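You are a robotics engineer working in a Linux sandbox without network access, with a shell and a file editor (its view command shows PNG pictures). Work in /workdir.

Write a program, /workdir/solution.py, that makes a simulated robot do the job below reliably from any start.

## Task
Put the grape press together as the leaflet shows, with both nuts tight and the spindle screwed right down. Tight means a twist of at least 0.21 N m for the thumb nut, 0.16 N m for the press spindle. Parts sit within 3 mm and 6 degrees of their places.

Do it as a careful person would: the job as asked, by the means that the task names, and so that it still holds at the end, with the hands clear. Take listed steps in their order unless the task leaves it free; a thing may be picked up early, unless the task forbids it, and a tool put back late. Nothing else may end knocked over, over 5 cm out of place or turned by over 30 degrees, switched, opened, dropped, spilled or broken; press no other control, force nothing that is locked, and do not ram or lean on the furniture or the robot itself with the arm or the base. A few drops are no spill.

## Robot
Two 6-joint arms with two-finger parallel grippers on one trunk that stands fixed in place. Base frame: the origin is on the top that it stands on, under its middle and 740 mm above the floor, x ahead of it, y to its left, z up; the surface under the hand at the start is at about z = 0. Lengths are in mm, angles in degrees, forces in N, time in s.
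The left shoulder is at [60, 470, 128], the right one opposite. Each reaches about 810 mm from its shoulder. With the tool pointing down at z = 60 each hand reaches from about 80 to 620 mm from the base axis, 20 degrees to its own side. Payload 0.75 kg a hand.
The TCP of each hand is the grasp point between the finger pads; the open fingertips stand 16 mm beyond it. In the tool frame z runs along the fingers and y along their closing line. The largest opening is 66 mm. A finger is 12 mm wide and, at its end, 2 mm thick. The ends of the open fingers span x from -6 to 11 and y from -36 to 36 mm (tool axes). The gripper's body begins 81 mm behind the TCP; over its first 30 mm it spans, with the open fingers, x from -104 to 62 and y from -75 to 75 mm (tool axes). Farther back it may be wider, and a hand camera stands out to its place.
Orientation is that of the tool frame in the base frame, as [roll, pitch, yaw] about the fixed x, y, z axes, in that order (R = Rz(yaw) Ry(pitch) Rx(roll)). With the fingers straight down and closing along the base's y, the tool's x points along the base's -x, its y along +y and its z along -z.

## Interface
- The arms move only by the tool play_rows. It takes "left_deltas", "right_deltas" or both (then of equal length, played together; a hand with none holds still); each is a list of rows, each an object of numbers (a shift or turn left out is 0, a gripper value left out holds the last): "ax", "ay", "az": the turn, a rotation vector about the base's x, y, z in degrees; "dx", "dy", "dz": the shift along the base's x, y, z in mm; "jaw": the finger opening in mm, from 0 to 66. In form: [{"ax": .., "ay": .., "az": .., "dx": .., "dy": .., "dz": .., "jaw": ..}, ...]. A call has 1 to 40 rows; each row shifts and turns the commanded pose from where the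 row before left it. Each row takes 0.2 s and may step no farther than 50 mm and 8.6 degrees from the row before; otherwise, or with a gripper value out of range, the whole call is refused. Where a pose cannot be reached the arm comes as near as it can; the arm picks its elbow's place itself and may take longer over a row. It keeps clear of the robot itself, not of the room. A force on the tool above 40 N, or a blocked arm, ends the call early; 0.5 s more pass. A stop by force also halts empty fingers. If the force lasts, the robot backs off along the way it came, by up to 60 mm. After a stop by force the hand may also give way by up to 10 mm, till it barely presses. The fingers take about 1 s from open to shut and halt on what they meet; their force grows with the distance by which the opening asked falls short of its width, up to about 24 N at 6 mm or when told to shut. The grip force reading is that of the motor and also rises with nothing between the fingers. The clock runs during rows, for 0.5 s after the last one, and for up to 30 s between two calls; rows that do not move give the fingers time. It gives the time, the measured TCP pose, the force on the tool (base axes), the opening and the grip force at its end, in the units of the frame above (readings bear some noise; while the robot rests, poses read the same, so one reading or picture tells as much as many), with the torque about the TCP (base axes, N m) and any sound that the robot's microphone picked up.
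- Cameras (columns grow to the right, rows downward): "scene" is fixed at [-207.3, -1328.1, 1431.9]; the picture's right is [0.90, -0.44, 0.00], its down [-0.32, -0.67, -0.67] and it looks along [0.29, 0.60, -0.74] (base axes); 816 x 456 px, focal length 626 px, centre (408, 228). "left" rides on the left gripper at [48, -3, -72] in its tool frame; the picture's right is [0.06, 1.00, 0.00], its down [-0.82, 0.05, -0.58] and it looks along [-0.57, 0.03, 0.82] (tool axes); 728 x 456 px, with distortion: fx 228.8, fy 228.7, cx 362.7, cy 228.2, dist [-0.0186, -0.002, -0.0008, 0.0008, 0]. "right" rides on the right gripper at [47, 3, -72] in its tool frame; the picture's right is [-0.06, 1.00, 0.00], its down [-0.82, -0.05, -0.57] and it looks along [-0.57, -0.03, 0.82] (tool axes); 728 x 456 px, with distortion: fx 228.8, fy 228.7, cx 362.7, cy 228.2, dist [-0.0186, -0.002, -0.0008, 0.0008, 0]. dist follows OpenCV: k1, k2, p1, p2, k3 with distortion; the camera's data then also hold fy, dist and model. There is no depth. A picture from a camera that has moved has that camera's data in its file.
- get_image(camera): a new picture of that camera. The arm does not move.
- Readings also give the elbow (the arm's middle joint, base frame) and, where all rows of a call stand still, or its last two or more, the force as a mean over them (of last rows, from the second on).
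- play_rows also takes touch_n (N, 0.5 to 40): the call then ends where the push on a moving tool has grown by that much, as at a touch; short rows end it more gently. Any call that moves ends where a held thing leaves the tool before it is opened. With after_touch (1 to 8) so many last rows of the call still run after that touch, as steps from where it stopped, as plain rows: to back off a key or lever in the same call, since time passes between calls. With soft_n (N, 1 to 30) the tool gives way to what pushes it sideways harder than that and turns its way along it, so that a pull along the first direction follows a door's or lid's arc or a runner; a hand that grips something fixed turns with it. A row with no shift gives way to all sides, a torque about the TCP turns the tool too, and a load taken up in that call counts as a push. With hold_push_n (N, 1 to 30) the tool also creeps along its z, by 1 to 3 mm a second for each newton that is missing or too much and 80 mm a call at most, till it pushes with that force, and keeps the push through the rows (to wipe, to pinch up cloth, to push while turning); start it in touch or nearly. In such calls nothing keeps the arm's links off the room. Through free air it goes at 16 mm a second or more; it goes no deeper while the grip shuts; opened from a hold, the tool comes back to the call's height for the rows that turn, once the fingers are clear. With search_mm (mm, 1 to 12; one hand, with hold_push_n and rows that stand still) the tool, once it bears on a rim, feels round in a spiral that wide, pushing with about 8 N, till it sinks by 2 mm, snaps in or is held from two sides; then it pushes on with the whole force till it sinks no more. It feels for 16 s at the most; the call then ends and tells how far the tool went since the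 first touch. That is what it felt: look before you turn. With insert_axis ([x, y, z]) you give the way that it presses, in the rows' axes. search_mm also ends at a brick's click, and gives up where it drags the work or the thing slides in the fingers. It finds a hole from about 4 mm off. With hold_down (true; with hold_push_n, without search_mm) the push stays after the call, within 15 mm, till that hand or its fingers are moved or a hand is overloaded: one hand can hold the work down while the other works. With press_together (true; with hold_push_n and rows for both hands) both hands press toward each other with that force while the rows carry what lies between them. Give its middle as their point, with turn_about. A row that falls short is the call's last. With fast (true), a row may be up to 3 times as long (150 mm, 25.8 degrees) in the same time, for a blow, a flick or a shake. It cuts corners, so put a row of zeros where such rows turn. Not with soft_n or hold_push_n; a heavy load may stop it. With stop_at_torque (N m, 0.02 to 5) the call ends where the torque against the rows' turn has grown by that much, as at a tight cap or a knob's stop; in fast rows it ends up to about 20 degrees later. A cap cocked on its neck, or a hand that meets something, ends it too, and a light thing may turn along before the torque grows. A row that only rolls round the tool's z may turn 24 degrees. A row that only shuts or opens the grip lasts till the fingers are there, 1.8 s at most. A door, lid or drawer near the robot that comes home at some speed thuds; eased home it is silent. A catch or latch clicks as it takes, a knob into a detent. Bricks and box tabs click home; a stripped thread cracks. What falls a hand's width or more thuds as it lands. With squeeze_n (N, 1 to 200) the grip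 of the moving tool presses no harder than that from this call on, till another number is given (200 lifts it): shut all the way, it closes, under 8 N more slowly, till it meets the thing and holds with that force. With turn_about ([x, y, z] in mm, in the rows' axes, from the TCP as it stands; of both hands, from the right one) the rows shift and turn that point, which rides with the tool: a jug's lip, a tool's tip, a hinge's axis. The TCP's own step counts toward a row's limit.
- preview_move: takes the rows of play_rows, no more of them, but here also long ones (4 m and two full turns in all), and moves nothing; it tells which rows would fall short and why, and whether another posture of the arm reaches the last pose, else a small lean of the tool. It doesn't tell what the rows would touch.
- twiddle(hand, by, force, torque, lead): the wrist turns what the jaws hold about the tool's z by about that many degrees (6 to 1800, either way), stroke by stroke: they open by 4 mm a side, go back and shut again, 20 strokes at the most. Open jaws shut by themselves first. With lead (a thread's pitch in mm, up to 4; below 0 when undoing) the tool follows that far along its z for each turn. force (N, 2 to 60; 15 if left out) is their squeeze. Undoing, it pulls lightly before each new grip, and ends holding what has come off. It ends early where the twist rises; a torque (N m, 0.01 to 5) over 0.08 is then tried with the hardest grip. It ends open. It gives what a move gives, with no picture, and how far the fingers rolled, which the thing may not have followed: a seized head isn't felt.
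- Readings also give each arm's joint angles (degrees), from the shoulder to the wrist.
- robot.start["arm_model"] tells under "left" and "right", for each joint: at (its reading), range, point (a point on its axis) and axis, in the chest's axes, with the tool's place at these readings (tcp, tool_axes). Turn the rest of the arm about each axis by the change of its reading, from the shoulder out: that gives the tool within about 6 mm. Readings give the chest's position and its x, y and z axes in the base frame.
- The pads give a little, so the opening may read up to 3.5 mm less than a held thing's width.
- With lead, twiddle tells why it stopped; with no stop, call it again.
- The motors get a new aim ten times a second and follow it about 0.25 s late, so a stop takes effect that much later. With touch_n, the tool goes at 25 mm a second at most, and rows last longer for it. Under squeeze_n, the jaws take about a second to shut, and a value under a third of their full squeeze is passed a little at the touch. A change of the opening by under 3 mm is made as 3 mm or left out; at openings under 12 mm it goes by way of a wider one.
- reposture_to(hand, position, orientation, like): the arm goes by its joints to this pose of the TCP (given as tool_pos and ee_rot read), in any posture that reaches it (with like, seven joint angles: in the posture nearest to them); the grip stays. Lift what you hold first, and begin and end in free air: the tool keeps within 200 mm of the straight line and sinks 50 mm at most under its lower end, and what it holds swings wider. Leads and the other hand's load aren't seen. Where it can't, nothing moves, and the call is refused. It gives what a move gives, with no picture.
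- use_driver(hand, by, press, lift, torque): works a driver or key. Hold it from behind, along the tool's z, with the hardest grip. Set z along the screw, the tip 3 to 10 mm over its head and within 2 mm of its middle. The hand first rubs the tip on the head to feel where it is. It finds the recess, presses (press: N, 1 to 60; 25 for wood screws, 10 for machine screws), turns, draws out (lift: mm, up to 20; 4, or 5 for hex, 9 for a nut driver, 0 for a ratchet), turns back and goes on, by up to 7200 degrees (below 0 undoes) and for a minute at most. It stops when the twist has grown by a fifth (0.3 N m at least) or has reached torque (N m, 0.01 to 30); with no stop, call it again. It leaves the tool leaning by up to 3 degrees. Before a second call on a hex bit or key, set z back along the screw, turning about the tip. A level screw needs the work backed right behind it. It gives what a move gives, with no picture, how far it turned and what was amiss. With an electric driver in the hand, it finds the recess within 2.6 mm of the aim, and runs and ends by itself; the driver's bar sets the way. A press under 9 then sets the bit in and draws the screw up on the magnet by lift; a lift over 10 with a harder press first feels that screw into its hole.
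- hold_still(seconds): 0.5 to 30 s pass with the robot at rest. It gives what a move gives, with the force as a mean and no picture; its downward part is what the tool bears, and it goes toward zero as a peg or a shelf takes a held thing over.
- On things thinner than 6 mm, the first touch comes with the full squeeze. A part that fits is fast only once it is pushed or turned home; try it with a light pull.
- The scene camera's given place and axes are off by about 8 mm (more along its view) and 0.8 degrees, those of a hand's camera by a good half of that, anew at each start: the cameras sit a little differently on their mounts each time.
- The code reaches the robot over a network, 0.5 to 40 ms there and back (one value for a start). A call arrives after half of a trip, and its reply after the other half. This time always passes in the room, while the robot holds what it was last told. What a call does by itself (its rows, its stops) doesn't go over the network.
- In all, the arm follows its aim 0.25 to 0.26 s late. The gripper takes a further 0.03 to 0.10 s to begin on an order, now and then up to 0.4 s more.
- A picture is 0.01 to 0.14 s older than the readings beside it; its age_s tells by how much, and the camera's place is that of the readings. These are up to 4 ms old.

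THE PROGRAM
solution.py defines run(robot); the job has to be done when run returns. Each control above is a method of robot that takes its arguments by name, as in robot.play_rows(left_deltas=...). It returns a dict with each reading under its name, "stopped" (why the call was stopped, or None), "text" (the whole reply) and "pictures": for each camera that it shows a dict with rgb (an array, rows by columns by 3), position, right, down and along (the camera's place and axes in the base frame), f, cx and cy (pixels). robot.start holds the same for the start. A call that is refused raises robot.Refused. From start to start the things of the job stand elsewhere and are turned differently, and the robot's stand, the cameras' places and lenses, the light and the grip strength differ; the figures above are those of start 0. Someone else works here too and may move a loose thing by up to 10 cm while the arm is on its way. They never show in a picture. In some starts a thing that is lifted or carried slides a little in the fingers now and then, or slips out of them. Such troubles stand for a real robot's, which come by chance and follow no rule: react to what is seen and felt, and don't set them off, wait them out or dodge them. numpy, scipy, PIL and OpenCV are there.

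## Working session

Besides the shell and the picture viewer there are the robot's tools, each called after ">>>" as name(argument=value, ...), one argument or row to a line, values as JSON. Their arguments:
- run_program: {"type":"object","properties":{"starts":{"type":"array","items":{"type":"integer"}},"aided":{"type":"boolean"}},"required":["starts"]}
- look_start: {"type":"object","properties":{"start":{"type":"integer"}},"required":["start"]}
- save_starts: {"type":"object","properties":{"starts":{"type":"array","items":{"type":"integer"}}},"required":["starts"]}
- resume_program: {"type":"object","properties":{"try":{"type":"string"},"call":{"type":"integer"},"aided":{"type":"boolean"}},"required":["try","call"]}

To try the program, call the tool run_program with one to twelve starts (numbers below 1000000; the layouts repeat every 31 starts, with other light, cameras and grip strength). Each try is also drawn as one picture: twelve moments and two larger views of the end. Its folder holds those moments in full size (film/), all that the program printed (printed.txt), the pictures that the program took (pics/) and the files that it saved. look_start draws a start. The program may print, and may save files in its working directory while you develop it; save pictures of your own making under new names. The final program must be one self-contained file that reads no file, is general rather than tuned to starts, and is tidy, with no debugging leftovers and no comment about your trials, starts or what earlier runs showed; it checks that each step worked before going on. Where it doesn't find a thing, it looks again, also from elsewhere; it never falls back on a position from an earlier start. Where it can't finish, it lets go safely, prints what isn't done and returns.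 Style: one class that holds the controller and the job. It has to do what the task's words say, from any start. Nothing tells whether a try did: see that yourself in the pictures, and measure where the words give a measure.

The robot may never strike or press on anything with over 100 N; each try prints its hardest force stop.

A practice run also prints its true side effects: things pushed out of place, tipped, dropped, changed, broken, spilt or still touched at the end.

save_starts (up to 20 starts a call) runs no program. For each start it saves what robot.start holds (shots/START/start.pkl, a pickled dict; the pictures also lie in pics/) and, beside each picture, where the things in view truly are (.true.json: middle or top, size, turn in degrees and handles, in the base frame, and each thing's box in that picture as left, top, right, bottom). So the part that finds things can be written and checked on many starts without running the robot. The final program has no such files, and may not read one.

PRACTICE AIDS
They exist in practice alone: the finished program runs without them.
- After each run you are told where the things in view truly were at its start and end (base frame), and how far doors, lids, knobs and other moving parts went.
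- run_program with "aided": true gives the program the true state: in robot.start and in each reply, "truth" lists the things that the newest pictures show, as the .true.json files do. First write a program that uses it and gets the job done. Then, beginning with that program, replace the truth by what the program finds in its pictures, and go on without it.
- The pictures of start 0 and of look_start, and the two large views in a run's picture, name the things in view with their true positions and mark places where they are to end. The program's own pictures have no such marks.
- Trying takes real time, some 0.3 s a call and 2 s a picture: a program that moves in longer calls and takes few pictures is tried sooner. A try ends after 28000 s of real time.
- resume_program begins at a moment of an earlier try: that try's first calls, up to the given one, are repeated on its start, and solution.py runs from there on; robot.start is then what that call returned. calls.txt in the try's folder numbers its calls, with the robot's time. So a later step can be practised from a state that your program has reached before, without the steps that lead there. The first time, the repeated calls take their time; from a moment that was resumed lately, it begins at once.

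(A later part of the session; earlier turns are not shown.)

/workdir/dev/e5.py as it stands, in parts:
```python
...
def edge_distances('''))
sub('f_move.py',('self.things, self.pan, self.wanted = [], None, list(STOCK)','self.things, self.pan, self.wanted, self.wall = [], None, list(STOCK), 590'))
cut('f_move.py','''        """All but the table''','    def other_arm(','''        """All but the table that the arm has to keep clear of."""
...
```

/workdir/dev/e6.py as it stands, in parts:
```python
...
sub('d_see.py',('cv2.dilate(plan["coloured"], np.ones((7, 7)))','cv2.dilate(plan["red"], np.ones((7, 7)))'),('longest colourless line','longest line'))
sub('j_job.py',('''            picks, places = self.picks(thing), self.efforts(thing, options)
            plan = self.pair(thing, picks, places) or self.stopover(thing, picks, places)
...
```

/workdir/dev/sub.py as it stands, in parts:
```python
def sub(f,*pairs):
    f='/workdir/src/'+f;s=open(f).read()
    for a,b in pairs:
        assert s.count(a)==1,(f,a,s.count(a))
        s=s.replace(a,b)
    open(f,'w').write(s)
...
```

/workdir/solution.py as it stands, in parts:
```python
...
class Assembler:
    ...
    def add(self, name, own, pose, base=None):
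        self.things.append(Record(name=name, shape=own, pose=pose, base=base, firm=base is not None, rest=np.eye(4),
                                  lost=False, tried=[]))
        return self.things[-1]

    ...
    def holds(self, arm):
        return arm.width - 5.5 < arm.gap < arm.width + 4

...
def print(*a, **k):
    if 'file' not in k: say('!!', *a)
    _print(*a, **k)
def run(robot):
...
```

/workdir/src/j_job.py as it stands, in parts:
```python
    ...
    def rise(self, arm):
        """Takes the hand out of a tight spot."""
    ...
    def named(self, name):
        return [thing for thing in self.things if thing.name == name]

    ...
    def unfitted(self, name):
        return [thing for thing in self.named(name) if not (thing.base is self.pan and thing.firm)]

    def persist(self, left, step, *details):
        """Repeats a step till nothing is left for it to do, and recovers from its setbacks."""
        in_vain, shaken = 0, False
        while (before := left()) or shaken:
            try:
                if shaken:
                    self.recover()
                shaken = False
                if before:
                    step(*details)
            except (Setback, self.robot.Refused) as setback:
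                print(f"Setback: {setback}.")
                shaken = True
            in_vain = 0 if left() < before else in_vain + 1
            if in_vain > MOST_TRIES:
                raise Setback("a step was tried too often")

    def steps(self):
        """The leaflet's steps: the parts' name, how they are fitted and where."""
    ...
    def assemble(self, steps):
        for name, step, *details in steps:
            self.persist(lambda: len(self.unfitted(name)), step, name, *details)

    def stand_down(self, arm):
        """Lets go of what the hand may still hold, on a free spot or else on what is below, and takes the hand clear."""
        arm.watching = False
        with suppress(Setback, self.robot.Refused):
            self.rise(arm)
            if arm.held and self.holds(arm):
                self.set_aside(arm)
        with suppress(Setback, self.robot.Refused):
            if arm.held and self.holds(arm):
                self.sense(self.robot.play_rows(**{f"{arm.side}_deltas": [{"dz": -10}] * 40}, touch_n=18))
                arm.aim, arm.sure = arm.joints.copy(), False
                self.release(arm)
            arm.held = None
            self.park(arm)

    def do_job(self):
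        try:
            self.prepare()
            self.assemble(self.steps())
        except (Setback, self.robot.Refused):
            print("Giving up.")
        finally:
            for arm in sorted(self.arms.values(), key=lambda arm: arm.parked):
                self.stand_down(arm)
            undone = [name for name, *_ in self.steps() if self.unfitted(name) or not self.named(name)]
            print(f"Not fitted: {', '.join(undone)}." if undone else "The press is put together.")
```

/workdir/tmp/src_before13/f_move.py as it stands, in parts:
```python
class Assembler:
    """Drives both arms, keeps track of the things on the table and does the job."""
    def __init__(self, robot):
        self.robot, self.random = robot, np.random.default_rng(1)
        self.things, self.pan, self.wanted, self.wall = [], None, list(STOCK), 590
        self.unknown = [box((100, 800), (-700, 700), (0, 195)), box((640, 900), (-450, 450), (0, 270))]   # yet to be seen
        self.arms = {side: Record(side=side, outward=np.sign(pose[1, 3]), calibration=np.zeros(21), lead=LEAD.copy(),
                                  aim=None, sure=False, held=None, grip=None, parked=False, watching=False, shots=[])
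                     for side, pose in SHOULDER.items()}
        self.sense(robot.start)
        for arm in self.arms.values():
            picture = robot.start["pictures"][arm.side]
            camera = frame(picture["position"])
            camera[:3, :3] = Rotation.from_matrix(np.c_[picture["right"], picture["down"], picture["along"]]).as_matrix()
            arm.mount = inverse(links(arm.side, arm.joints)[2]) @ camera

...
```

```bash
cd /workdir/src; cat h_handle.py
```

```text
    # ------------------------------------------------------------ planning a grasp

    def headroom(self, thing, pose, depth):
        """How far a thing has to be over this pose to be well clear of all around it."""
        rises = np.arange(depth + 22, depth + 130, 8.0)
        free = room(np.array([shift(z=rise) @ pose for rise in rises]), skin(thing.shape.solids), self.solids([thing])) > 14
        return rises[free.argmax()] if free.any() else rises[-1]

    def effort(self, arm, tool, width, depth, rise, solids):
        """How awkward it is to have the tool here, to draw it back and to lift it; infinite if it cannot be done."""
        poses = [tool, shift(z=depth + 8) @ tool, tool @ shift(z=-30), shift(z=rise) @ tool]
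        postures = []
        for pose, give in zip(poses, (0, 0, 4, (rise - depth) / 7)):
            postures.append(self.posture(arm, pose, give))
            if postures[-1] is None:
                return np.inf
        balls, postures = hand_balls(width + 8), np.array(postures)
        poses = np.array(poses + [tool @ shift(z=-15), shift(z=rise / 2) @ tool])
        space = min(room(poses, balls, solids, table=False).min(), room(tool, balls[balls[:, 2] < -20], []),
                    room(links(arm.side, postures)[0], FOREARM_BALLS, solids).min() - 8)
        if space < 1.5 or room(tool, balls, []) < 0:
            return np.inf
        strain = max(0, 14 - joint_room(arm.side, postures[:2]).min()) / 6 + abs(postures[0, 3]) / 60 + abs(postures[0, 5]) / 200
        return strain + max(0, 58 - postures[0, 2]) / 25 + max(0, 10 - space) / 2.5

    def efforts(self, thing, places, keys=None, crowd=()):
        """For each arm and grasp, or for those given: the least effort of having the thing at one of the places,
        with its turn and that place. The crowd are solids that are only thought to be there."""
        table, turns = {}, symmetries(thing.shape)
        for place, arm in product(places, self.arms.values()):
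            pose = seat_of(place)
            numbers = [number for number, hold in enumerate(thing.shape.grasps)
                       if (keys is None or (arm.side, number) in keys) and (place.base is None or hold.cost < MAKESHIFT)]
            if not numbers or apart(pose, SHOULDER[arm.side]) > 860:
                continue
            rise = self.headroom(thing, pose, place.depth)
            solids = [solid for solid in [*self.obstacles(arm, [thing]), *crowd] if gaps(pose[None, :3, 3], [solid], 400)[0] < 400]
            for number, turn in product(numbers, turns):
                hold = thing.shape.grasps[number]
                cost = self.effort(arm, pose @ turn @ hold.pose, hold.width, place.depth, rise, solids) + hold.cost / 2
                if cost < table.get((arm.side, number), [np.inf])[0]:
                    table[arm.side, number] = cost, turn, place
        return table

    def pair(self, thing, picks, places):
        """The easiest way to take the thing to a place with one grasp, or None. Grasps that were tried on it count less."""
        costs = {key: picks[key][0] + places[key][0] + 2 * thing.tried.count(key) for key in picks if key in places}
        if not costs:
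            return None
        key = min(costs, key=costs.get)
        hold, first, (placing, final, place) = thing.shape.grasps[key[1]], picks[key][1], places[key]
        return Record(arm=self.arms[key[0]], key=key, thing=thing, turn=first @ inverse(final), hold=final @ hold.pose,
                      width=hold.width, place=place, cost=costs[key], placing=placing, picks=picks)

    def grounded(self, thing):
        """The thing's pose, but right on the table if that is where it lies."""
        ground = thing.pose @ inverse(thing.rest)
        return level(ground) @ thing.rest if thing.base is None and abs(ground[2, 3]) < 9 and tilt(ground) < 6 else thing.pose

    def sunk(self, thing):
        """How deep a loose thing may stand in another."""
        return 0 if abs((self.grounded(thing) @ inverse(thing.rest))[2, 3]) < 1 else 22

    def picks(self, thing):
        return self.efforts(thing, [target(None, self.grounded(thing), self.sunk(thing))])

    def slots(self):
        return [target(rack, slot, 19.5) for rack in self.named("rack") for slot in SLOTS]

    def pockets(self):
        return [target(self.pan, seat, RING_TOP - FLOOR) for seat in POCKETS]

    def vacant(self, thing, places, margin=1):
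        """Those of the places that nothing else of the thing's kind is in the way of."""
        others = self.solids([other for other in self.things if other is thing or other.shape is not thing.shape])
        return [place for place in places if room(seat_of(place), skin(thing.shape.solids), others, table=False) > margin]

    def resting_places(self, thing, sides):
        """Places where the thing can be put down for a while in reach of these arms, the best first."""
        slots = self.vacant(thing, self.slots()) if thing.shape is STAVE else []
        slots.sort(key=lambda slot: apart(seat_of(slot), thing.pose))
        if slots and len(sides) == 1:
            return slots
        yaws = np.arange(0, 360 if thing.shape is SPINDLE else thing.shape.period or 1, 30)
        spots = [(x, y) for x, y in product(range(130, 540, 20), range(-450, 451, 20))
                 if all(220 < length(np.subtract((x, y), SHOULDER[side][:2, 3])) < 740 for side in sides)]
        poses = np.array([shift(x, y) @ about(2, yaw) @ rest_of(thing.shape) for (x, y), yaw in product(spots, yaws)])
        space = room(poses, skin(thing.shape.solids)[::5], self.solids([thing]) + ROBOT, table=False)
        reach = np.max([np.abs(length(poses[:, :2, 3] - SHOULDER[side][:2, 3]) - 420) for side in sides], axis=0)
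        order = np.argsort(reach / 6 - np.minimum(space, 60) + self.random.uniform(0, 30, len(poses)))
        return slots + [target(None, pose, 0) for pose in poses[order[space[order] > 14][:120]]]

    def stopover(self, thing, picks, places):
        """A plan that sets the thing down where a second grasp can take it on to its place, or else where it lies freer."""
        plans, spare = [], []
        for stop in self.resting_places(thing, {side for side, _ in [*picks, *places]}) if picks and places else ():
            if first := self.pair(thing, picks, self.efforts(thing, [stop], picks)):
                second = self.pair(thing, self.efforts(thing, [stop], places), places)
                first.cost += second.cost if second else 20
                (plans if second else spare).append(first)
            if len(plans) == 4:
                break
        return min(plans or spare[:1], key=lambda plan: plan.cost, default=None)

    def plan(self, thing, options):
        """How to take the thing to one of these places, or to a stopover if that is much easier; None if there is no way."""
        picks, places = self.picks(thing), self.efforts(thing, options)
        direct = self.pair(thing, picks, places)
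        if direct and direct.cost < 8:
            return direct
        detour = self.stopover(thing, picks, places)
        return detour if not direct or detour and detour.cost < direct.cost - 1 else direct

    # ------------------------------------------------------------ taking hold and letting go

    def inspect(self, arm, thing, tool):
        """Looks at a thing from just behind where the tool is or will be; tells whether the thing is there."""
        spot, turn, solids = carry(tool, PAD), shift(*-tool[:3, 3]) @ tool, self.obstacles(arm)
        for distance in np.arange(140, 260, 20) + 0.25 * np.ptp(thing.shape.edges[:, :3], axis=0).max():
            joints = self.posture(arm, camera_on(spot, distance, turn), 14)
            if joints is not None and self.clearance(arm, joints, solids) > 14:
                break
        else:
            joints = self.vantage(arm, spot, 220)
        self.travel(arm, joints)
        view = self.view(self.snap(arm))
        if thing.base is None:
            return self.observe(view, thing, 8, 10)
        if not self.observe(view, thing.base, 3 if thing.base is self.pan else 8, 8) and thing.base is not self.pan:
            return False
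        return self.behold_member(view, thing, thing.pose)

    def fit_member(self, view, thing, guess, spread, tries):
        """Fits a thing that stands in or on another. The spindle may have turned any way."""
        result = best_fit(view, thing.shape, guess, spread, tries, self.solids([thing]))
        if thing.shape is SPINDLE and result is not NO_FIT and (turn := bar_turn(view, result.pose)) is not None:
            if abs(turn) > 4:
                turn += twist(inverse(guess) @ result.pose)[5]
                result = best_fit(view, SPINDLE, guess @ about(2, turn), spread, tries, self.solids([thing]))
            result.match *= 1.25   # the knobs vouch for it
        return result

    def behold_member(self, view, thing, seat):
        """Tells whether a thing is seen at its seat, or a little above it, and betters its pose."""
        play, turn, tries = (2, 10, 6) if thing.shape.thread else (1, 2, 4)
        results = [(self.fit_member(view, thing, shift(z=rise) @ seat, (play, play, play + rise / 7, 2, 2, turn), tries), rise)
                   for rise in ((0,) if thing.firm else (0, 6, 13))]
        result, _ = max(results, key=lambda item: item[0].match - 0.06 * (item[1] > 0))
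        if result.match > 0.42:
            thing.pose = result.pose
        return result.match > 0.42

    def backed_off(self, arm, tool, thing):
        """The joints with the tool drawn back along itself till the fingers are clear of the thing."""
        poses = np.array([tool @ shift(z=-back) for back in range(20, 70, 6)])
        free = room(poses, hand_balls(round(arm.gap)), placed(thing.pose, thing.shape.solids), table=False) > 11
        for pose in poses[free.argmax() if free.any() else -1::-1]:
            if (joints := self.posture(arm, pose, 10)) is not None:
                return joints
        raise Setback("the hand cannot draw back")

    def approach(self, arm, thing, hold, width):
        """Brings the open fingers to just short of the thing."""
        tool, solids = thing.pose @ hold, self.obstacles(arm, [thing])
        self.set_jaw(arm, next((width + more for more in (18, 14, 11) if room(tool, hand_balls(width + more), solids, table=False) > 4
                                and room(self.grounded(thing) @ hold, hand_balls(width + more), []) > 0.5), width + 8))
        before = self.backed_off(arm, tool, thing)
        self.travel(arm, before)
        self.settle(arm, before, 2.0)

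    def last_look(self, arm, thing):
        """Tells whether the thing is still before the fingers, and betters its pose."""
        result = best_fit(self.view(self.snap(arm)), thing.shape, thing.pose, (1.5, 1.5, 1, 0.7, 0.7, 1.5), 6, self.solids([thing]),
                          enough=0.55)
        if there := result.match > 0.42:
            thing.pose = result.pose
        return there

    def reach_round(self, arm, thing, hold):
        """Puts the open fingers round the thing; gives the joints that they came from."""
        tool, before = thing.pose @ hold, arm.joints
        goal = self.reaching(arm, tool, 3)
        self.glide(arm, goal, 8)
        self.settle(arm, goal, 1.3)
        if length(carry(self.tool(arm), PAD) - carry(tool, PAD)) > 4.5:
            self.glide(arm, before)
            self.search(thing)
            raise Setback(f"the fingers did not get round the {thing.name}")
        return before

    def holds(self, arm):
        return arm.width - 5.5 < arm.gap < arm.width + 4

    def pick(self, plan):
        arm, thing = plan.arm, plan.thing
        thing.tried.append(plan.key)
        thing.rest, thing.pose = thing.rest @ plan.turn, (expected := thing.pose @ plan.turn)
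        for _ in range(2):
            if not self.inspect(arm, thing, thing.pose @ plan.hold):
                self.search(thing)
            if apart(thing.pose, expected) > 15 or length(twist(inverse(expected) @ thing.pose)[3:]) > 12:
                raise Setback(f"the {thing.name} has moved")
            self.approach(arm, thing, plan.hold, plan.width)
            if self.last_look(arm, thing):
                break
        before = self.reach_round(arm, thing, plan.hold)
        off = twist(shift(*-PAD) @ inverse(self.tool(arm)) @ thing.pose @ plan.hold @ shift(*PAD))
        arm.width = plan.width
        self.relax(arm)
        self.set_jaw(arm, 0)
        if not self.holds(arm):
            self.set_jaw(arm, min(plan.width + 10, WIDE))
            self.glide(arm, before)
            self.search(thing)
            raise Setback(f"the grip on the {thing.name} failed")
        rise = self.headroom(thing, thing.pose, self.sunk(thing))
        off *= (1, 0, 1, thing.shape is SPINDLE, 1, 0)
        arm.grip = arm.first_grip = shift(*PAD) @ frame(off[:3], off[3:]) @ shift(*-PAD) @ inverse(plan.hold)
        arm.held, thing.base = thing, None
        start = self.tool(arm) @ arm.grip
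        if not self.glide(arm, self.carrying(arm, start, rise, rise / 4), 9):
            raise Setback(f"the {thing.name} did not come free")
        self.lift_off(arm, target(None, start, rise + (5 if self.laden(arm) else -10)))

    def release(self, arm):
        thing = arm.held
        thing.pose = self.tool(arm) @ arm.grip
        self.relax(arm)
        self.set_jaw(arm, arm.width + 8)
        arm.held = None
        self.glide(arm, self.backed_off(arm, self.tool(arm), thing), 8)

    # ------------------------------------------------------------ putting a part in its place

    def carrying(self, arm, pose, height, give=3.0):
        """The joints that have the held thing so high over this pose."""
        joints = self.posture(arm, shift(z=height) @ pose @ inverse(arm.grip), give, arm.grip[:3, 3])
        if joints is None:
            raise Setback(f"the place for the {arm.held.name} is out of reach")
        return joints

    def in_hand(self, arm, view):
        """Fits the held thing in the hand's own picture."""
        tool, thing = self.tool(arm), arm.held
        spread = np.array((2, 0.8, 1.5, 5 if thing.name in ("spindle", "hoop") else 1.5, 3, 1.5))
        pivot, others = inverse(arm.first_grip) @ shift(*PAD), self.solids([thing])
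        result = best_fit(view, thing.shape, tool @ arm.first_grip, spread, 4, others, pivot)
        if result.match < 0.62:
            slid = best_fit(view, thing.shape, tool @ arm.grip, spread * (3, 1, 4, 2, 3, 1), 25, others, pivot)
            if slid.match > result.match + 0.1:
                result, arm.first_grip = slid, inverse(tool) @ slid.pose
        if result.match < 0.35:
            result = Record(pose=tool @ arm.grip, frame=tool @ arm.grip @ pivot, doubt=np.diag(np.square(2 * spread)), match=0)
        return result

    def behold_base(self, view, base, thing, doubt, tries, others=()):
        """Fits the base that a held thing is over. For a nut the stud is fitted too, as the whole press places it too roughly."""
        result = self.behold(view, base, doubt, tries, others)
        if thing.shape is NUT:
            end = about(2, 180 * (carry(inverse(base.pose), thing.pose[:3, 3])[0] < 0))
            stud = best_fit(view, STUD, (result or base).pose @ end, (2.5, 2.5, 1, 0.3, 0.3, 0.7), 12,
                            [*placed(thing.pose, NUT.solids), *others], shift(POST_RADIUS, 0, STUD_TOP), 0.8)
            if stud.match > 0.55 and stud.share > 0.4:
                result, stud.pose = stud, stud.pose @ end
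        return result

    def sight(self, arm, base):
        """Sees how the held thing sits in the fingers and where its base is; tells whether the base was seen."""
        if not self.holds(arm):
            raise Setback(f"the {arm.held.name} slipped out of the fingers")
        view, thing, watcher = self.view(self.snap(arm)), arm.held, self.other(arm)
        part = self.in_hand(arm, view)
        if thing.shape is SPINDLE and base is self.pan and not part.match:   # beside its hole it would sink just as freely
            raise Setback("the spindle has turned in the fingers")
        thing.pose = part.pose
        own = base and (self.behold_base(view, base, thing, 3, 4) or self.behold_base(view, base, thing, 10, 20))
        if own:
            self.relocate(base, own.pose)
        if base and watcher.watching:
            view, hand = self.view(self.snap(watcher)), self.other_arm(watcher)
            if again := self.behold_base(view, base, thing, 12, 12, hand):
                own = own or Record(pose=base.pose, frame=base.pose, doubt=np.diag(np.square((6, 6, 4, 1, 1, 1))))
                change = again.pose @ inverse(base.pose)
                seen = best_fit(view, thing.shape, change @ thing.pose, (7, 7, 7, 3, 8, 3), 24,
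                                placed(change, self.solids([thing]) + hand), inverse(arm.grip) @ shift(*PAD))
                if seen.match > 0.5:
                    thing.pose, pose = fused(part, own, seen, again, view.eye)
                    arm.first_grip = inverse(self.tool(arm)) @ thing.pose
                    self.relocate(base, pose)
        arm.grip = inverse(self.tool(arm)) @ thing.pose
        return base is None or own is not None

    def dip_per_mm(self, arm):
        return np.degrees(1 / apart(self.tool(arm) @ arm.grip, SHOULDER[arm.side]))

    def line_up(self, arm, joints):
        """Gets the held thing a few mm over where these joints have it, so that the shoulder alone can dip it there.

        Gives the joints at the end of that dip."""
        tip = arm.grip[:3, 3]
        for attempt in range(12):
            goal = self.spare_wrist(arm, joints, tip, 1.0 if attempt < 3 else 2.5)
            dipped, hover = arm.joints.copy(), goal.copy()
            dipped[1], height = goal[1], (goal[1] - arm.joints[1]) / self.dip_per_mm(arm)
            miss = apart(self.tool(arm, dipped) @ arm.grip, self.tool(arm, goal) @ arm.grip)
            if (goal[3:] == arm.joints[3:]).all() and miss < 0.45 + 0.04 * attempt and 1 < height < 14:
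                break
            hover[1] = arm.joints[1] if 3 < height < 12 else goal[1] - 7 * self.dip_per_mm(arm)
            self.play(arm, [hover], learn=True)
        return goal

    def dip(self, arm, angle):
        """Turns the shoulder alone."""
        goal = arm.joints.copy()
        goal[1] = angle
        return self.play(arm, np.linspace(arm.joints, goal, 5)[1:])

    def height_over(self, arm, place):
        return (self.tool(arm) @ arm.grip)[2, 3] - seat_of(place)[2, 3]

    def lift_off(self, arm, place):
        """Raises the held thing till it is clear over the brink of a place, so that it drags nothing along."""
        for _ in range(4):
            if (gap := self.height_over(arm, place) - place.depth) > 5:
                break
            self.dip(arm, arm.joints[1] - (10 - min(gap, 2)) * self.dip_per_mm(arm))

    def peek(self, arm, place):
        """Holds a nut out of the way, so that the camera sees the stud that it would hide."""
        self.lift_off(arm, place)
        tool = self.tool(arm)
        ray = carry(tool, PAD) - carry(tool, CAMERA)
        aside = np.clip(30 + 30 * length(ray[:2]) / ray[2], 0, 30) * -tool[:2, 0] / length(tool[:2, 0])
        self.glide(arm, self.carrying(arm, shift(*aside) @ seat_of(place), place.depth + 20, 7), 9, rest=True)
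        self.sight(arm, place.base)
        self.glide(arm, self.carrying(arm, seat_of(place), place.depth + 13, 5), 9)

    def sight_in(self, arm, place, stray):
        """Lines the held thing up by sight, this far beside its seat; gives the joints that have it at the brink."""
        for _ in range(3):
            before, hides = self.tool(arm), arm.held.shape is NUT
            if hides:
                self.peek(arm, place)
            else:
                self.sight(arm, place.base)
            goal = self.line_up(arm, self.carrying(arm, shift(*stray) @ seat_of(place), place.depth))
            change = twist(inverse(before @ arm.grip) @ self.tool(arm) @ arm.grip)
            if (hides or length(change[:2]) < 4) and length(change[3:]) < 2 + 2 * hides:
                break
        return goal

    def stir(self, arm, place, goal):
        """Leads the held thing slowly down or up to this height while it wags to and fro, so that its holes find
        their studs and do not jam there. Tells whether it got there."""
        scale, centre = self.dip_per_mm(arm), np.where(np.isin(range(6), (1, 2, 3)), arm.aim, self.idle_aim(arm, arm.joints))
        climb_per_degree = (self.tool(arm, arm.joints + np.eye(6)[4]) - self.tool(arm))[2] @ arm.grip[:, 3]
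        ahead, roll = 0.2 + min(0.9, 0.8 / abs(climb_per_degree)), 1.6 * (arm.held.shape is BEAM)
        led = height = self.height_over(arm, place)
        way = np.sign(goal - height)
        for cycle in range(40):
            inside, behind = place.depth - height, max(way * (led - height), 0)
            if way * (height - goal) > 0 or behind > (14 if way > 0 else 7 if inside < 5 else 5):
                break
            step = way * (3 if way > 0 else np.interp(inside, (-5, -3, 3, 6, 12, 14), (2, 0.9, 0.9, 1.2, 1.2, 3)))
            shares = np.linspace(0, 1, 9)[1:, None]
            wags = np.sin(2 * np.pi * (cycle + shares) / (1, 1, 1, 1, 2.5, 0.7))
            sizes = (min(5 + 1.5 * behind, 14) * scale, 0, 0, 0, ahead, roll * np.clip(inside / 3, 1, 2))
            self.send(arm, centre + wags * sizes - shares * np.eye(6)[1] * step * scale)
            centre[1], led, height = centre[1] - step * scale, led + step, self.height_over(arm, place)
        self.relax(arm)
        return way * (height - goal) > 0

    def slip_over(self, arm, place):
        """Works a nut or the beam down its studs, or else off them again; tells whether it is down.

        The beam may tip far down over one stud alone, and a nut may only slide up in the fingers."""
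        on = place.depth - (20 if arm.held.shape is BEAM else 6.5)
        if down := self.stir(arm, place, on):
            if arm.held.shape is NUT:
                self.sight(arm, None)
            down = self.height_over(arm, place) < on + 3 and apart(self.tool(arm) @ arm.grip, seat_of(place)) < 7
        if down and (self.press_home(arm, place) or self.stir(arm, place, 5)):
            return True
        if self.height_over(arm, place) < place.depth - 3:
            self.stir(arm, place, place.depth + 6)
        return False

    def drop_in(self, arm, place, brink):
        """Dips the held thing from over the brink and presses it home; tells whether it went in."""
        for push in (7, 12):
            self.dip(arm, max(brink[1] + push * self.dip_per_mm(arm), arm.joints[1] + 0.12))
            if self.height_over(arm, place) < place.depth - 4.5:
                if self.press_home(arm, place):
                    return True
                self.glide(arm, self.carrying(arm, seat_of(place), place.depth + 10, 5), 9)
                break
        return False

    def enter(self, arm, place):
        """Lines the held thing up over its seat and lowers it, again and again, until it goes in."""
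        bored = arm.held.shape is NUT or arm.held.shape is BEAM
        for attempt in range(8 if bored else 14):
            if attempt % 4 == 2 and (attempt > 2 or not self.other(arm).watching):
                self.stand_by(arm, place)
            if not bored or self.height_over(arm, place) > place.depth - 2:
                brink = self.sight_in(arm, place, self.random.normal(size=2) * np.clip(0.3 * (attempt - 1), 0, 1.5))
                if bored:
                    self.dip(arm, max(brink[1] - 4 * self.dip_per_mm(arm), arm.joints[1] + 0.12))
            if self.slip_over(arm, place) if bored else self.drop_in(arm, place, brink):
                return
            self.lift_off(arm, place)
        raise Setback(f"the {arm.held.name} does not go in")

    def press_home(self, arm, place):
        """Takes the held thing down to its seat; tells whether it got there, as far as the joints can tell."""
        for push in (3, 9):
            start = self.tool(arm) @ arm.grip
            goal = self.carrying(arm, shift(*start[:2, 3] - seat_of(place)[:2, 3]) @ seat_of(place), -push, 6)
            self.glide(arm, self.spare_wrist(arm, goal, arm.grip[:3, 3], 1.2), 5)
            if (height := self.height_over(arm, place)) < 1.5 or height > 25:
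                break
        return -6 < height < max(7, place.depth / 3)

    def hover(self, arm, place):
        """Carries the held thing to just over its place."""
        rise = self.headroom(arm.held, seat_of(place), place.depth)
        give = (rise - place.depth) / 5 + 3
        self.travel(arm, self.carrying(arm, seat_of(place), rise, give))
        if not self.sight(arm, place.base):
            self.stand_by(arm, place)
            if not self.sight(arm, place.base):
                place.base.lost = True
                raise Setback(f"the {place.base.name} is not where it was")
        if rise > place.depth + 30:
            self.settle(arm, self.carrying(arm, seat_of(place), rise, give), 2.0, arm.grip[:3, 3])
        if arm.held.shape is not NUT:
            self.glide(arm, self.carrying(arm, seat_of(place), place.depth + 9, 5), 9)

    def put(self, arm, place):
        thing = arm.held
        self.hover(arm, place)
        if place.depth:
            self.enter(arm, place)
        else:
            self.press_home(arm, place)
        self.release(arm)
        self.other(arm).watching = False
        thing.base, thing.firm, thing.pose = place.base, False, seat_of(place)
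        thing.rest = rest_of(thing.shape) if place.base is None else np.eye(4)
```

```bash
cd /workdir/src; cat i_screw.py x_dev.py s1.py; cat ../dev/mock.py
```

```text
    # ------------------------------------------------------------ screwing

    def stance(self, thing):
        """The arm, the least leaning turn of its tool and the lean with which it can roll over the thing."""
        spot = carry(thing.pose, (0, 0, thing.shape.thread.grip))
        arms = sorted(self.arms.values(), key=lambda arm: apart(thing.pose, SHOULDER[arm.side]))
        for lean, arm, aside in product(range(0, 40, 2), arms, (0, 45, 90)):
            facing = heading(spot - SHOULDER[arm.side][:3, 3])
            turn = pointing(facing - aside * arm.outward, lean) @ about(2, -aside * arm.outward)
            postures = [self.posture(arm, shift(*spot) @ turn @ shift(*-TIPS) @ shift(z=-back))
                        for back in (0, thing.shape.thread.lift + 8)]
            if all(joints is not None for joints in postures) and postures[0][2] > 52 - lean / 2:
                return arm, turn, lean
        raise Setback(f"the {thing.name} is out of reach")

    def rolled(self, aim, angle, step=8.3):
        """Aims that turn the wrist alone to this angle."""
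        return list(np.linspace(aim, np.r_[aim[:5], angle], int(abs(angle - aim[5]) / step) + 2)[1:])

    def wrist_twist(self, arm):
        return np.dot(arm.torque, -links(arm.side, arm.joints)[2][:3, 2])

    def height_on_thread(self, thing):
        return (inverse(self.pan.pose) @ thing.pose)[2, 3] - thing.shape.thread.seat

    def is_down(self, thing):
        """Whether a thing is as far down on its thread as the camera can tell."""
        return self.height_on_thread(thing) < 3.5

    def gauge(self, arm, thing):
        """Sees how far down a thing is on its thread, how it is turned and just where that thread is."""
        view = self.view(self.snap(arm))
        self.observe(view, self.pan, 2)
        result = self.fit_member(view, thing, thing.pose, (2, 2, 3, 0.7, 0.7, 10), 9)
        if result.match < 0.42:
            raise Setback(f"the {thing.name} is not seen on its thread")
        self.relocate(self.pan, shift(*(result.pose - thing.pose)[:2, 3]) @ self.pan.pose)
        change = twist(inverse(thing.pose) @ result.pose)
        thing.pose = thing.pose @ frame((0, 0, change[2]), (0, 0, change[5]))

    def steady(self, arm, joints, slack):
        """Gets the fingertips to where these joints have them, in height to within slack; tells whether it did."""
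        for attempt in range(10):
            if not arm.sure:   # after a stop the aim is unknown, but it is no farther from a free arm than friction allows
                arm.aim = np.clip(arm.aim, *np.sort(arm.joints + self.leads(arm, arm.joints), axis=0))
            tips = carry(self.tool(arm), TIPS)
            off = tips - carry(self.tool(arm, joints), TIPS)
            if attempt > 2 and off[2] > slack + 5:   # the fingers stand on something
                break
            goal = self.spare_wrist(arm, joints, TIPS, 1.5)
            if length(off[:2]) < 2.8 and abs(joints[5] - arm.joints[5]) < 8:
                if abs(off[2]) < slack:
                    return True
                goal = arm.joints.copy()
                goal[2] += np.degrees(off[2] / length(tips[:2] - links(arm.side, goal)[0][:2, 3]))
            self.play(arm, [goal if joint_room(arm.side, goal) > 0 else joints], learn=True, rest=True)
        return False

    def take_turn(self, arm, thing, turn, first, tips, look):
        """Lets go of a thing that is being screwed and gets ready for a new stroke: with the wrist rolled back to about first,
        and the fingertips at this height on the thing."""
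        thread = thing.shape.thread

        def joints(back):
            rolls = np.arange(first, first + max(thing.shape.period, 1), 2)
            roll = rolls[np.abs((turn @ about(2, rolls))[:, :3, 1] @ thing.pose[:3, 1]).argmin()]
            spot = carry(thing.pose, (0, 0, tips - np.clip(self.height_on_thread(thing) / 2, 0, 2.5)))
            return self.reaching(arm, shift(*spot) @ turn @ about(2, roll) @ shift(*-TIPS) @ shift(z=-back), 4)

        if thread.lift:
            lifted = np.r_[joints(thread.lift)[:5], arm.joints[5]]
            self.play(arm, list(np.linspace(arm.joints, lifted, 4)[1:]) + [lifted] + self.rolled(lifted, joints(0)[5]), jaw=thread.opening)
        else:
            self.send(arm, self.rolled(arm.aim, joints(0)[5]), jaw=thread.opening)
        if look:
            self.gauge(arm, thing)
        if thread.lift:
            self.steady(arm, joints(thread.lift), 6)
            self.glide(arm, joints(0), 8, rest=True)
        if not self.steady(arm, joints(0), thread.slack + np.clip(self.height_on_thread(thing) / 3, 0, 1.5)):
            raise Setback(f"the fingers did not get round the {thing.name}")

    def wind(self, arm, thing, angle, step, **options):
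        """Grips the thing and turns it on till the wrist is at this angle; tells whether nothing stopped it."""
        before = arm.joints[5]
        ran = self.send(arm, self.rolled(arm.aim, angle, step), jaw=0, **options)
        if not -5.5 < arm.gap - arm.width < 8:   # leaning fingers stand wider
            self.relax(arm)
            self.set_jaw(arm, thing.shape.thread.opening)
            raise Setback(f"the fingers slid off the {thing.name}")
        turned = arm.joints[5] - before
        thing.pose = thing.pose @ frame((0, 0, -turned / 360 * thing.shape.thread.pitch), (0, 0, -turned))
        return ran

    def tighten(self, arm, thing, angle):
        """Turns on in small steps, by the angle and a little farther while the twist is high.

        Tells whether the twist got high enough, or so high that the fingers slip, and gives its peak."""
        twists, tight = [0], thing.shape.thread.tight
        for turned in np.arange(3.5, angle + 10, 3.5):
            self.wind(arm, thing, arm.aim[5] + 3.5, 2)
            twists.append(self.wrist_twist(arm))
            done = twists[-1] > tight + 0.16 or tight + 0.07 < twists[-2] > twists[-1] - 0.02
            if done or turned > angle - 3 and twists[-1] < tight + 0.03:
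                break
        return done, max(twists)

    def lever(self, arm):
        """Turns the open fingers gently against the spindle's bar, as they would slip on its hub before it is right down.

        Tells whether it came to its stop, and gives the twist's peak."""
        twists, start = [0], arm.aim[5]
        for angle in np.arange(48, 84, 0.7):
            if not self.send(arm, self.rolled(arm.aim, start + angle)):
                break
            twists.append(self.wrist_twist(arm))
            if twists[-1] > STOP_TWIST:
                break
        self.send(arm, self.rolled(arm.aim, arm.aim[5] - 20))
        return max(twists) > STOP_TWIST, max(twists)

    def screw_down(self, thing):
        """Spins a thing down in wide strokes, and tightens it in short ones once it gets stiff."""
        thread, period = thing.shape.thread, thing.shape.period
        arm, turn, lean = self.stance(thing)
        swing = 90 if period else 115 if lean < 10 else np.degrees(np.arcsin(0.16 / np.sin(np.radians(lean))))
        hold = inverse(thing.pose) @ shift(*carry(thing.pose, (0, 0, thread.grip))) @ turn @ shift(*-TIPS)
        self.make_sure(arm, thing, thing.pose @ hold, 8)
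        self.approach(arm, thing, hold, thread.width)
        self.gauge(arm, thing)
        arm.width, middle, unseen, stiff, proofs = thread.width, arm.joints[5], 0, self.is_down(thing), 0
        if not thread.lift:
            self.glide(arm, self.reaching(arm, thing.pose @ hold, 4), 8, rest=True)
        for _ in range(int(thread.turns * 180 / swing) + 16):
            look, by_bar = stiff or unseen > 400, stiff and thing.shape is SPINDLE
            first = -10 - lean / 4 - period / 2 if stiff else -swing - period / 6
            self.take_turn(arm, thing, turn, first, thread.grip - 8 * by_bar, look)
            unseen = (0 if look else unseen) + (np.inf if by_bar else 2 * swing)
            if stiff and not self.is_down(thing):
                stiff, proofs = False, 0
            elif stiff:
                done, peak = self.lever(arm) if by_bar else self.tighten(arm, thing, 35)
                stiff, proofs = peak >= thread.tight, (proofs + 1) * done
            else:
                stiff = not self.wind(arm, thing, middle + swing, 6 if self.is_down(thing) else 8.3, stop_at_torque=0.17 + lean / 600)
            if proofs > (lean >= 10 and not by_bar):   # leaning fingers rub, which may pass for a twist once
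                thing.firm = True
                break
            if stiff:
                self.relax(arm)
        self.relax(arm)
        self.set_jaw(arm, thread.opening)
        self.glide(arm, self.backed_off(arm, self.tool(arm), thing), 8)
        if not thing.firm:
            raise Setback(f"the {thing.name} does not screw down")


# ======== development harness
import pickle, time, traceback, sys, base64, zlib, io, os
np.set_printoptions(linewidth=200, suppress=True, precision=1)
LOG = open('log.txt', 'w')
def say(*a): print(*a, file=LOG, flush=True)
TRACE = open('trace.txt', 'w')
class Rec:
    def __init__(s, r, n=0): s.r = r; s.start = r.start; s.Refused = r.Refused; s.n = n; s.last = r.start; s.truth = {}
    def __getattr__(s, n):
        def f(**k):
            s.n += 1
            try: o = getattr(s.r, n)(**k)
            except s.r.Refused as e: say(s.n, n, 'REFUSED', e); raise
            if n != 'get_image':
                s.last = o; h = k.get('hand') or ('left' if 'left_deltas' in k else 'right'); rows = k.get(h + '_deltas', [])
                print(s.n, n[:5], h[0], len(rows), 'd', np.array([sum(r.get(a, 0) for r in rows) for a in ('dx', 'dy', 'dz', 'ax', 'ay', 'az')]), 'p', np.array(o[h + '_tool_pos']), 'q', np.delete(o[h + '_joint angles'], 2), 'F', o[h + '_force'], 'T', o[h + '_ft_torque'], 'g', o[h + '_finger_gap'], o[h + '_finger_force'], 'STOP' * bool(o.get('stopped')), file=TRACE, flush=True)
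                notes = [l for l in o['text'].split('\n') if not l.startswith(('left_', 'right_', 'time', 'chest', 'truth'))]
                if o.get('stopped') or n != 'play_rows' or any(w in o['text'] for w in ('reach', 'sound', 'hear')): say(s.n, n, (o.get('stopped') or '')[:90], '|', ' '.join(x for x in notes if 'joints allow' not in x)[:300])
            else: s.truth = o.get('truth')
            return o
        return f
SHAPES = {k: v for k, v in globals().items() if isinstance(v, Record) and hasattr(v, 'solids')}
class Pk(pickle.Pickler):
    def persistent_id(s, o): return next((k for k, v in SHAPES.items() if v is o), None)
class Up(pickle.Unpickler):
    def persistent_load(s, k): return SHAPES[k]
_best_fit = best_fit; FITS = []; CUR = Record(n=0)
def best_fit(view, own, guess, spread, tries, *a, **k):
    r = _best_fit(view, own, guess, spread, tries, *a, **k)
    name = next((k for k, v in SHAPES.items() if v is own), 'group')
    if r.pose is not None:
        FITS.append((view.n, own.edges[::1] if name == 'group' else None, name, view.pose, r.pose, r.match, guess))
        if CUR.n: say('    fit', view.n, name, f'{r.match:.2f}/{r.share:.2f}', 'd', twist(inverse(guess) @ r.pose), 'at', r.pose[:3, 3])
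    elif CUR.n: say('    fit', view.n, name, 'none')
    return r
class Dev(Assembler):
    def snap(s, arm):
        shot = super().snap(arm); shot.n = s.robot.n; p = shot.picture
        cv2.imwrite(f'v{shot.n}.png', p['rgb'][..., ::-1]); META[shot.n] = dict(pic={k: v for k, v in p.items() if k != 'rgb'}, side=arm.side, joints=shot.joints, gap=shot.gap, truth=s.robot.truth, grip=arm.grip if arm.held else None)
        return shot
    def view(s, shot):
        v = super().view(shot); v.n = shot.n
        if shot.n in META: META[shot.n].update(camera=v.pose, tool=s.tool(shot.arm, shot.joints))
        return v
    def send(s, arm, aims, **k):
        q0, a0 = arm.joints.copy(), arm.aim.copy(); ok = super().send(arm, aims, **k); r = s.robot.last
        JOINTS.append(dict(n=s.robot.n, side=arm.side, q0=q0, a0=a0, aims=np.array(aims), a=arm.aim.copy(), q=arm.joints.copy(), ok=ok, held=arm.held and arm.held.name, F=r[arm.side + '_force'], T=r[arm.side + '_ft_torque'], opt=k)); return ok
    def mark(s, tag):
        for a in s.arms.values(): a.shots = []
        pickle.dump((META, FITS), open('meta.pkl', 'wb'))
        b = io.BytesIO(); Pk(b).dump({k: v for k, v in vars(s).items() if k != 'robot'}); open(f'state{s.robot.n}.pkl', 'wb').write(b.getvalue())
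        say(f'== {tag} call {s.robot.n} t={s.robot.last.get("time", 0):.0f} cpu={time.process_time():.0f}')
    def pick(s, p):
        say(s.robot.n, 'pick', p.thing.name, p.arm.side, 'at', p.thing.pose[:3, 3], 'w', p.width, 'tilt', round(180 - tilt(p.thing.pose @ p.hold)), 'cost', round(p.cost, 1), 'to', seat_of(p.place)[:3, 3])
        super().pick(p); say(s.robot.n, '  gap', p.arm.gap)
    def sight(s, arm, base):
        r = super().sight(arm, base); t = arm.held
        say(s.robot.n, '  sight', r, 'grip change', twist(shift(*-PAD) @ arm.grip @ inverse(arm.first_grip) @ shift(*PAD)), 'on base', twist(inverse(base.pose) @ t.pose) if base else '', 'tilt', round(tilt(t.pose), 1)); s.truths(t.name.split()[-1], 'pan'); return r
    def truths(s, *names):
        for o in s.robot.truth or []:
            if any(n in o['name'] for n in names): say('      truth', {k: v for k, v in o.items() if k not in ('box', 'size')})
    def line_up(s, arm, j):
        n = s.robot.n; g = super().line_up(arm, j); d = arm.joints.copy(); d[1] = g[1]
        say(s.robot.n, '  line_up', s.robot.n - n, 'calls; miss', (s.tool(arm, d) @ arm.grip - s.tool(arm, g) @ arm.grip)[:3, 3], 'ang', twist(s.tool(arm) @ inverse(s.tool(arm, j)))[3:], 'lead', (arm.lead - LEAD).ravel()); return g
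    def height_over(s, arm, p):
        h = super().height_over(arm, p); say(s.robot.n, f'  height {h:.1f} of {p.depth} off', (s.tool(arm) @ arm.grip - seat_of(p))[:2, 3], 'F', s.robot.last[arm.side + '_force'], 'gap', arm.gap, 'q', arm.joints[[0, 4, 5]]); return h
    def recover(s):
        say(s.robot.n, 'RECOVER'); s.mark('trouble'); s.scene()
        super().recover(); s.mark('recovered')
    def scene(s, *names):
        if s.robot.start.get('truth') is not None:
            cv2.imwrite(f'scene{s.robot.n + 1}.png', s.robot.get_image(camera='scene')['pictures']['scene']['rgb'][..., ::-1]); s.truths(*names)
    def where(s, arm, tag=''):
        r = s.robot.last; P = inverse(s.pan.pose) @ s.tool(arm) @ arm.grip
        say(s.robot.n, tag, 'at', P[:3, 3], 'tilt', round(tilt(P), 1), 'roll', round(arm.joints[5], 1), 'F', r[arm.side + '_force'], 'T', r[arm.side + '_ft_torque'], 'g', arm.gap, r[arm.side + '_finger_force'], 'sound' if 'sound' in r['text'] else '')
    def wind(s, arm, thing, *a, **k):
        q = arm.joints[5]; ran = super().wind(arm, thing, *a, **k); r = s.robot.last; P = inverse(s.pan.pose) @ s.tool(arm) @ shift(z=16)
        say(s.robot.n, f'  wind {q:.0f}>{arm.joints[5]:.0f} {ran} twist {s.wrist_twist(arm):.2f} tips', P[:3, 3], 'F', r[arm.side + '_force'], 'T', r[arm.side + '_ft_torque'], 'g', arm.gap); return ran
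    def lever(s, arm):
        n = len(JOINTS); r = super().lever(arm); P = inverse(s.pan.pose) @ s.tool(arm) @ shift(z=16)
        say(s.robot.n, '  lever', r, 'from', round(JOINTS[n]['a0'][5]), 'tips', P[:3, 3], ' '.join(f"{j['q'][5] - JOINTS[n]['a0'][5]:.1f}:{np.dot(j['T'], -links(arm.side, j['q'])[2][:3, 2]):.2f}" for j in JOINTS[n:])); return r
    def gauge(s, arm, thing):
        p = thing.pose; super().gauge(arm, thing); say(s.robot.n, '  gauge', (inverse(s.pan.pose) @ thing.pose)[:3, 3], 'change', twist(inverse(p) @ thing.pose)[[0, 1, 2, 5]])
    def stir(s, arm, p, goal):
        say(s.robot.n, '  rub', 'up' if goal > p.depth else 'down'); r = super().stir(arm, p, goal); say(s.robot.n, '  rubbed', r); return r
    def stance(s, thing):
        r = super().stance(thing); say(s.robot.n, 'stance', r[0].side, r[2]); return r
    def screw_down(s, t):
        s.mark('on ' + t.name); super().screw_down(t); s.mark(t.name); s.scene('pan')
    def finish(s, p, *a):
        super().finish(p, *a); s.mark(p.thing.name)
META = {}; JOINTS = []
_print = print
def print(*a, **k):
    if 'file' not in k: say('!!', *a)
    _print(*a, **k)
def run(robot):
    d = Dev.__new__(Dev) if STATE else Dev(Rec(robot, RESUME))
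    try:
        if STATE:
            vars(d).update(Up(io.BytesIO(zlib.decompress(base64.b64decode(STATE)))).load()); d.robot = Rec(robot, RESUME); CUR.n = 1; vars(d).setdefault('wall', max(590, d.pan.pose[1, 3] + 675))
            for a in d.arms.values(): a.lead = LEAD.copy(); vars(a).setdefault('watching', False); vars(a).setdefault('shots', [])
            for t in d.things: vars(t).setdefault('lost', False); vars(t).setdefault('tried', [])
            if 'left_tool_pos' in robot.start: d.sense(robot.start)
        script(d)
    except Exception as e:
        say(traceback.format_exc()); print('FAILED', d.robot.n, repr(e))
    finally:
        pickle.dump((META, FITS), open('meta.pkl', 'wb')); pickle.dump(JOINTS, open('joints.pkl', 'wb')); d.mark('end')
MOST_TRIES = 7
def script(d):
    if not STATE: d.prepare(); d.mark('stock')
    CUR.n = 1
    d.assemble(d.steps())
    for a in sorted(d.arms.values(), key=lambda arm: arm.parked): d.stand_down(a)
    d.scene('pan', 'stave', 'hoop', 'plate', 'bar', 'drain')
"""kinematic mock: mock.py layout... (planning only)"""
from t3 import *
import traceback
np.set_printoptions(precision=0,suppress=True,linewidth=200)
class Rob:
    class Refused(Exception): pass
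class Mock(Assembler):
    def take_aim(s,arm): arm.sure=True; arm.aim=arm.joints.copy()
    def send(s,arm,aims,jaw=None,**o):
        if jaw is not None: s.set_jaw(arm,jaw)
        if len(aims): arm.joints=np.array(aims[-1]); arm.aim=arm.joints.copy()
        return True
    def play(s,arm,path,learn=False,rest=False,**o):
        if min(joint_room(arm.side,np.array(path)))<-3 and joint_room(arm.side,arm.joints)>-1: s.note(f'<limit {min(joint_room(arm.side,np.array(path))):.0f}>')
        return s.send(arm,path,**o)
    def note(s,t): s.log.append(t)
    def relax(s,arm): pass
    def set_jaw(s,arm,o,**k): arm.gap=o if o else arm.width-1
    def snap(s,arm): return None
    def view(s,shot): return None
    def observe(s,*a,**k): return True
    def behold_member(s,*a): return True
    def last_look(s,*a): return True
    def gauge(s,*a): pass
    def tighten(s,*a): return True,0.4
    def search(s,thing): s.note('<search>'); thing.lost=False
    def sight(s,arm,base): arm.held.pose=s.tool(arm)@arm.grip; return True
    def wind(s,arm,thing,*a,**k):
        super().wind(arm,thing,*a,**k); return s.height_on_thread(thing)>0
    def pick(s,p):
        s.note(f'{p.thing.name[:3]}.{p.arm.side[0]}{p.width}/{180-tilt(p.thing.pose@p.turn@p.hold):.0f}:{p.cost:.0f}'+('' if p.place.base is s.pan else '>')); super().pick(p)
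    def stance(s,t):
        r=super().stance(t); s.note(f'S{r[0].side[0]}{r[2]}'); return r
    def recover(s): s.note('!!'); super().recover()
def layout(k):
    run={0:'030_start0',1:'023_start1',2:'039_start2',3:'039_start3'}.get(k,f'040_start{k}')
    if k==0: run='022_start0'
    if not glob.glob(f'/workdir/runs/{run}'): run=f'043_start{k}'
    D=glob.glob(f'/workdir/runs/{run}')[0]; st=sorted(int(f.split('state')[1][:-4]) for f in glob.glob(D+'/state*.pkl'))[0]
    d=load(run,st); d.__class__=Mock; d.robot=Rob(); d.log=[]; d.wanted=[]
    def put(name,own,pose):
        d.things[:]=[t for t in d.things if t.name!=name]; t=d.add(name,own,pose@looks_of(own)[0].rest); t.rest=looks_of(own)[0].rest
    if k==4: put('spindle',SPINDLE,shift(110,-305)@about(2,-164)); put('drain board',DRAIN,shift(549,-232))
    if k==12: put('spindle',SPINDLE,shift(272,-559)@about(2,-109))
    if k==11: put('leaflet',LEAFLET,shift(606,112))
    d.unknown=[]; d.wall=max(590,d.pan.pose[1,3]+675)
    return d
def play(d,steps=None):
    t=time.time()
    try: d.assemble(steps or d.steps()); [d.park(a) for a in d.arms.values()]; r='OK'
    except Exception as e: r='FAILED '+repr(e)+(traceback.format_exc() if not isinstance(e,Setback) else '')
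    return f'{r} {time.time()-t:.0f}s '+' '.join(d.log)
import full; full.MOST_TRIES=4
if __name__=='__main__':
    for k in map(int,sys.argv[1:]): print(k,play(layout(k)),flush=True)
```

```bash
cd /workdir; cp -r src tmp/src_before14
cd dev; python - <<'EOF'
from sub import *
sub('f_move.py',("""        self.robot, self.random = robot, np.random.default_rng(1)
""","""        self.robot, self.random = robot, np.random.default_rng(1)
        self.mishaps = Setback, robot.Refused, np.linalg.LinAlgError
"""))
sub('j_job.py',("except (Setback, self.robot.Refused) as setback:","except self.mishaps as setback:"),
 ("""        with suppress(Setback, self.robot.Refused):
            self.rise(arm)""","""        with suppress(*self.mishaps):
            self.rise(arm)"""),
 ("""        with suppress(Setback, self.robot.Refused):
            if arm.held and self.holds(arm):
                self.sense""","""        with suppress(*self.mishaps):
            if arm.held and self.holds(arm):
                self.sense"""),
 ("""        except (Setback, self.robot.Refused):
            print("Giving up.")""","""        except Exception as error:   # whatever it was, the hands have to let go
            print(f"Giving up: {error}.")"""),
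 ("""        finally:
            for arm in sorted(self.arms.values(), key=lambda arm: arm.parked):
                self.stand_down(arm)
            undone = [name for name, *_ in self.steps() if self.unfitted(name) or not self.named(name)]
            print(f"Not fitted: {', '.join(undone)}." if undone else "The press is put together.")""",
 """        for arm in sorted(self.arms.values(), key=lambda arm: arm.parked):
            self.stand_down(arm)
        undone = [name for name, *_ in self.steps() if self.unfitted(name) or not self.named(name)]
        print(f"Not fitted: {', '.join(undone)}." if undone else "The press is put together.")"""),
 ("""            self.persist(lambda: len(self.unfitted(name)), step, name, *details)
""","""            self.persist(lambda: len(self.unfitted(name)), step, name, *details)
            print(f"Fitted: {len(self.named(name))} x {name}.")
"""))
sub('i_screw.py',("""                thing.firm = True
                break
""","""                thing.firm = True
                print(f"The {thing.name} is tight, at {peak:.2f} N m.")
                break
"""))
EOF
cd ../src; cat > final.sh <<'EOF'
#!/bin/bash
cd /workdir/src
cat [a-j]_*.py > ../solution.py
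printf '\n\ndef run(robot):\n    Assembler(robot).do_job()\n' >> ../solution.py
python -m py_compile ../solution.py
EOF
chmod +x final.sh; ./final.sh; tail -25 ../solution.py
python - <<'EOF'
import ast,re
src=open('/workdir/solution.py').read(); t=ast.parse(src)
names=set()
for n in ast.walk(t):
    if isinstance(n,ast.FunctionDef): names.add(n.name)
for n in t.body:
    if isinstance(n,ast.Assign):
        for x in ast.walk(n):
            if isinstance(x,ast.Name) and isinstance(x.ctx,ast.Store): names.add(x.id)
    if isinstance(n,(ast.Import,ast.ImportFrom)):
        for a in n.names: names.add(a.asname or a.name)
print('unused',[n for n in names if len(re.findall(r'\b'+n+r'\b',src))<2])
for f in ast.walk(t):
    if isinstance(f,ast.FunctionDef):
        st={x.id for x in ast.walk(f) if isinstance(x,ast.Name) and isinstance(x.ctx,ast.Store)}|{a.arg for a in f.args.args}
        ld={x.id for x in ast.walk(f) if isinstance(x,ast.Name) and isinstance(x.ctx,ast.Load)}
        if st-ld-{'_','self'}: print(f.name,st-ld)
print(max(map(len,src.split('\n'))), len(src.split('\n')))
EOF
ls /workdir/runs/048_start4 | head -5; head -c 900 /workdir/runs/048_start4/calls.txt; cat /workdir/dev/t3.py
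```

```text
            self.rise(arm)
            if arm.held and self.holds(arm):
                self.set_aside(arm)
        with suppress(*self.mishaps):
            if arm.held and self.holds(arm):
                self.sense(self.robot.play_rows(**{f"{arm.side}_deltas": [{"dz": -10}] * 40}, touch_n=18))
                arm.aim, arm.sure = arm.joints.copy(), False
                self.release(arm)
            arm.held = None
            self.park(arm)

    def do_job(self):
        try:
            self.prepare()
            self.assemble(self.steps())
        except Exception as error:   # whatever it was, the hands have to let go
            print(f"Giving up: {error}.")
        for arm in sorted(self.arms.values(), key=lambda arm: arm.parked):
            self.stand_down(arm)
        undone = [name for name, *_ in self.steps() if self.unfitted(name) or not self.named(name)]
        print(f"Not fitted: {', '.join(undone)}." if undone else "The press is put together.")


def run(robot):
    Assembler(robot).do_job()
unused ['__init__']
update {'pan'}
142 2186
calls.txt
film
film.png
joints.pkl
log.txt
1 0.8 s reposture_to
2 1.9 s play_rows
3 2.6 s reposture_to
4 3.7 s play_rows
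5 6.3 s play_rows
6 9.0 s play_rows
7 10.9 s play_rows
8 11.0 s get_image
9 12.5 s play_rows
10 12.5 s get_image
11 14.3 s play_rows
12 14.3 s get_image
13 16.1 s play_rows
14 16.1 s get_image
15 18.6 s play_rows
16 20.8 s play_rows
17 20.8 s get_image
18 22.6 s play_rows
19 22.6 s get_image
20 24.3 s play_rows
21 24.3 s get_image
22 26.1 s play_rows
23 26.1 s get_image
24 29.4 s play_rows
25 33.2 s play_rows
26 33.2 s get_image
27 42.0 s play_rows
28 42.0 s get_image
29 46.9 s play_rows
30 47.0 s get_image
31 55.1 s play_rows
32 55.1 s get_image
33 60.1 s play_rows
34 60.1 s get_image
35 62.9 s play_rows
36 62.9 s get_image
37 67.1 s play_rows
38 67.1 s get_image
39 69.0 s play_rows
40 69.0 s get_image
41 73.2 s play_rows
42 76.9 s play_rows
43 77.0 s get_image
44 84.4 s play_rows
45 84.5 s get_image
46 89.5 sfrom full import *
def load(run,n):
    d=state(run,n)
    for a in d.arms.values(): vars(a).setdefault('watching',False)
    for t in d.things: vars(t).setdefault('lost',False); vars(t).setdefault('tried',[])
    return d
if __name__=='__main__':
    d=load('030_start0',658)
    print([(t.name,t.firm,t.base is d.pan) for t in d.things if t.name!='stave'])
    sp = d.named('spindle')[0]; sp.pose = sp.pose @ shift(z=2); sp.rest = SPINDLE_REST
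    t=time.time()
    pk=d.picks(sp); place=target(d.pan, shift(z=139.5), 38.5); pl=d.places(sp,place)
    p=d.pair(sp,pk,pl,place) or d.stopover(sp,pk,pl,place); print(p and (p.arm.side,p.cost,seat_of(p.place)[:3,3]), time.time()-t)
    d=load('023_start0',82) if os.path.exists('/workdir/runs/023_start0/state82.pkl') else load('022_start0',82)
    t=time.time();p=d.next_stave();print(p.arm.side,p.cost,p.key,time.time()-t)
```

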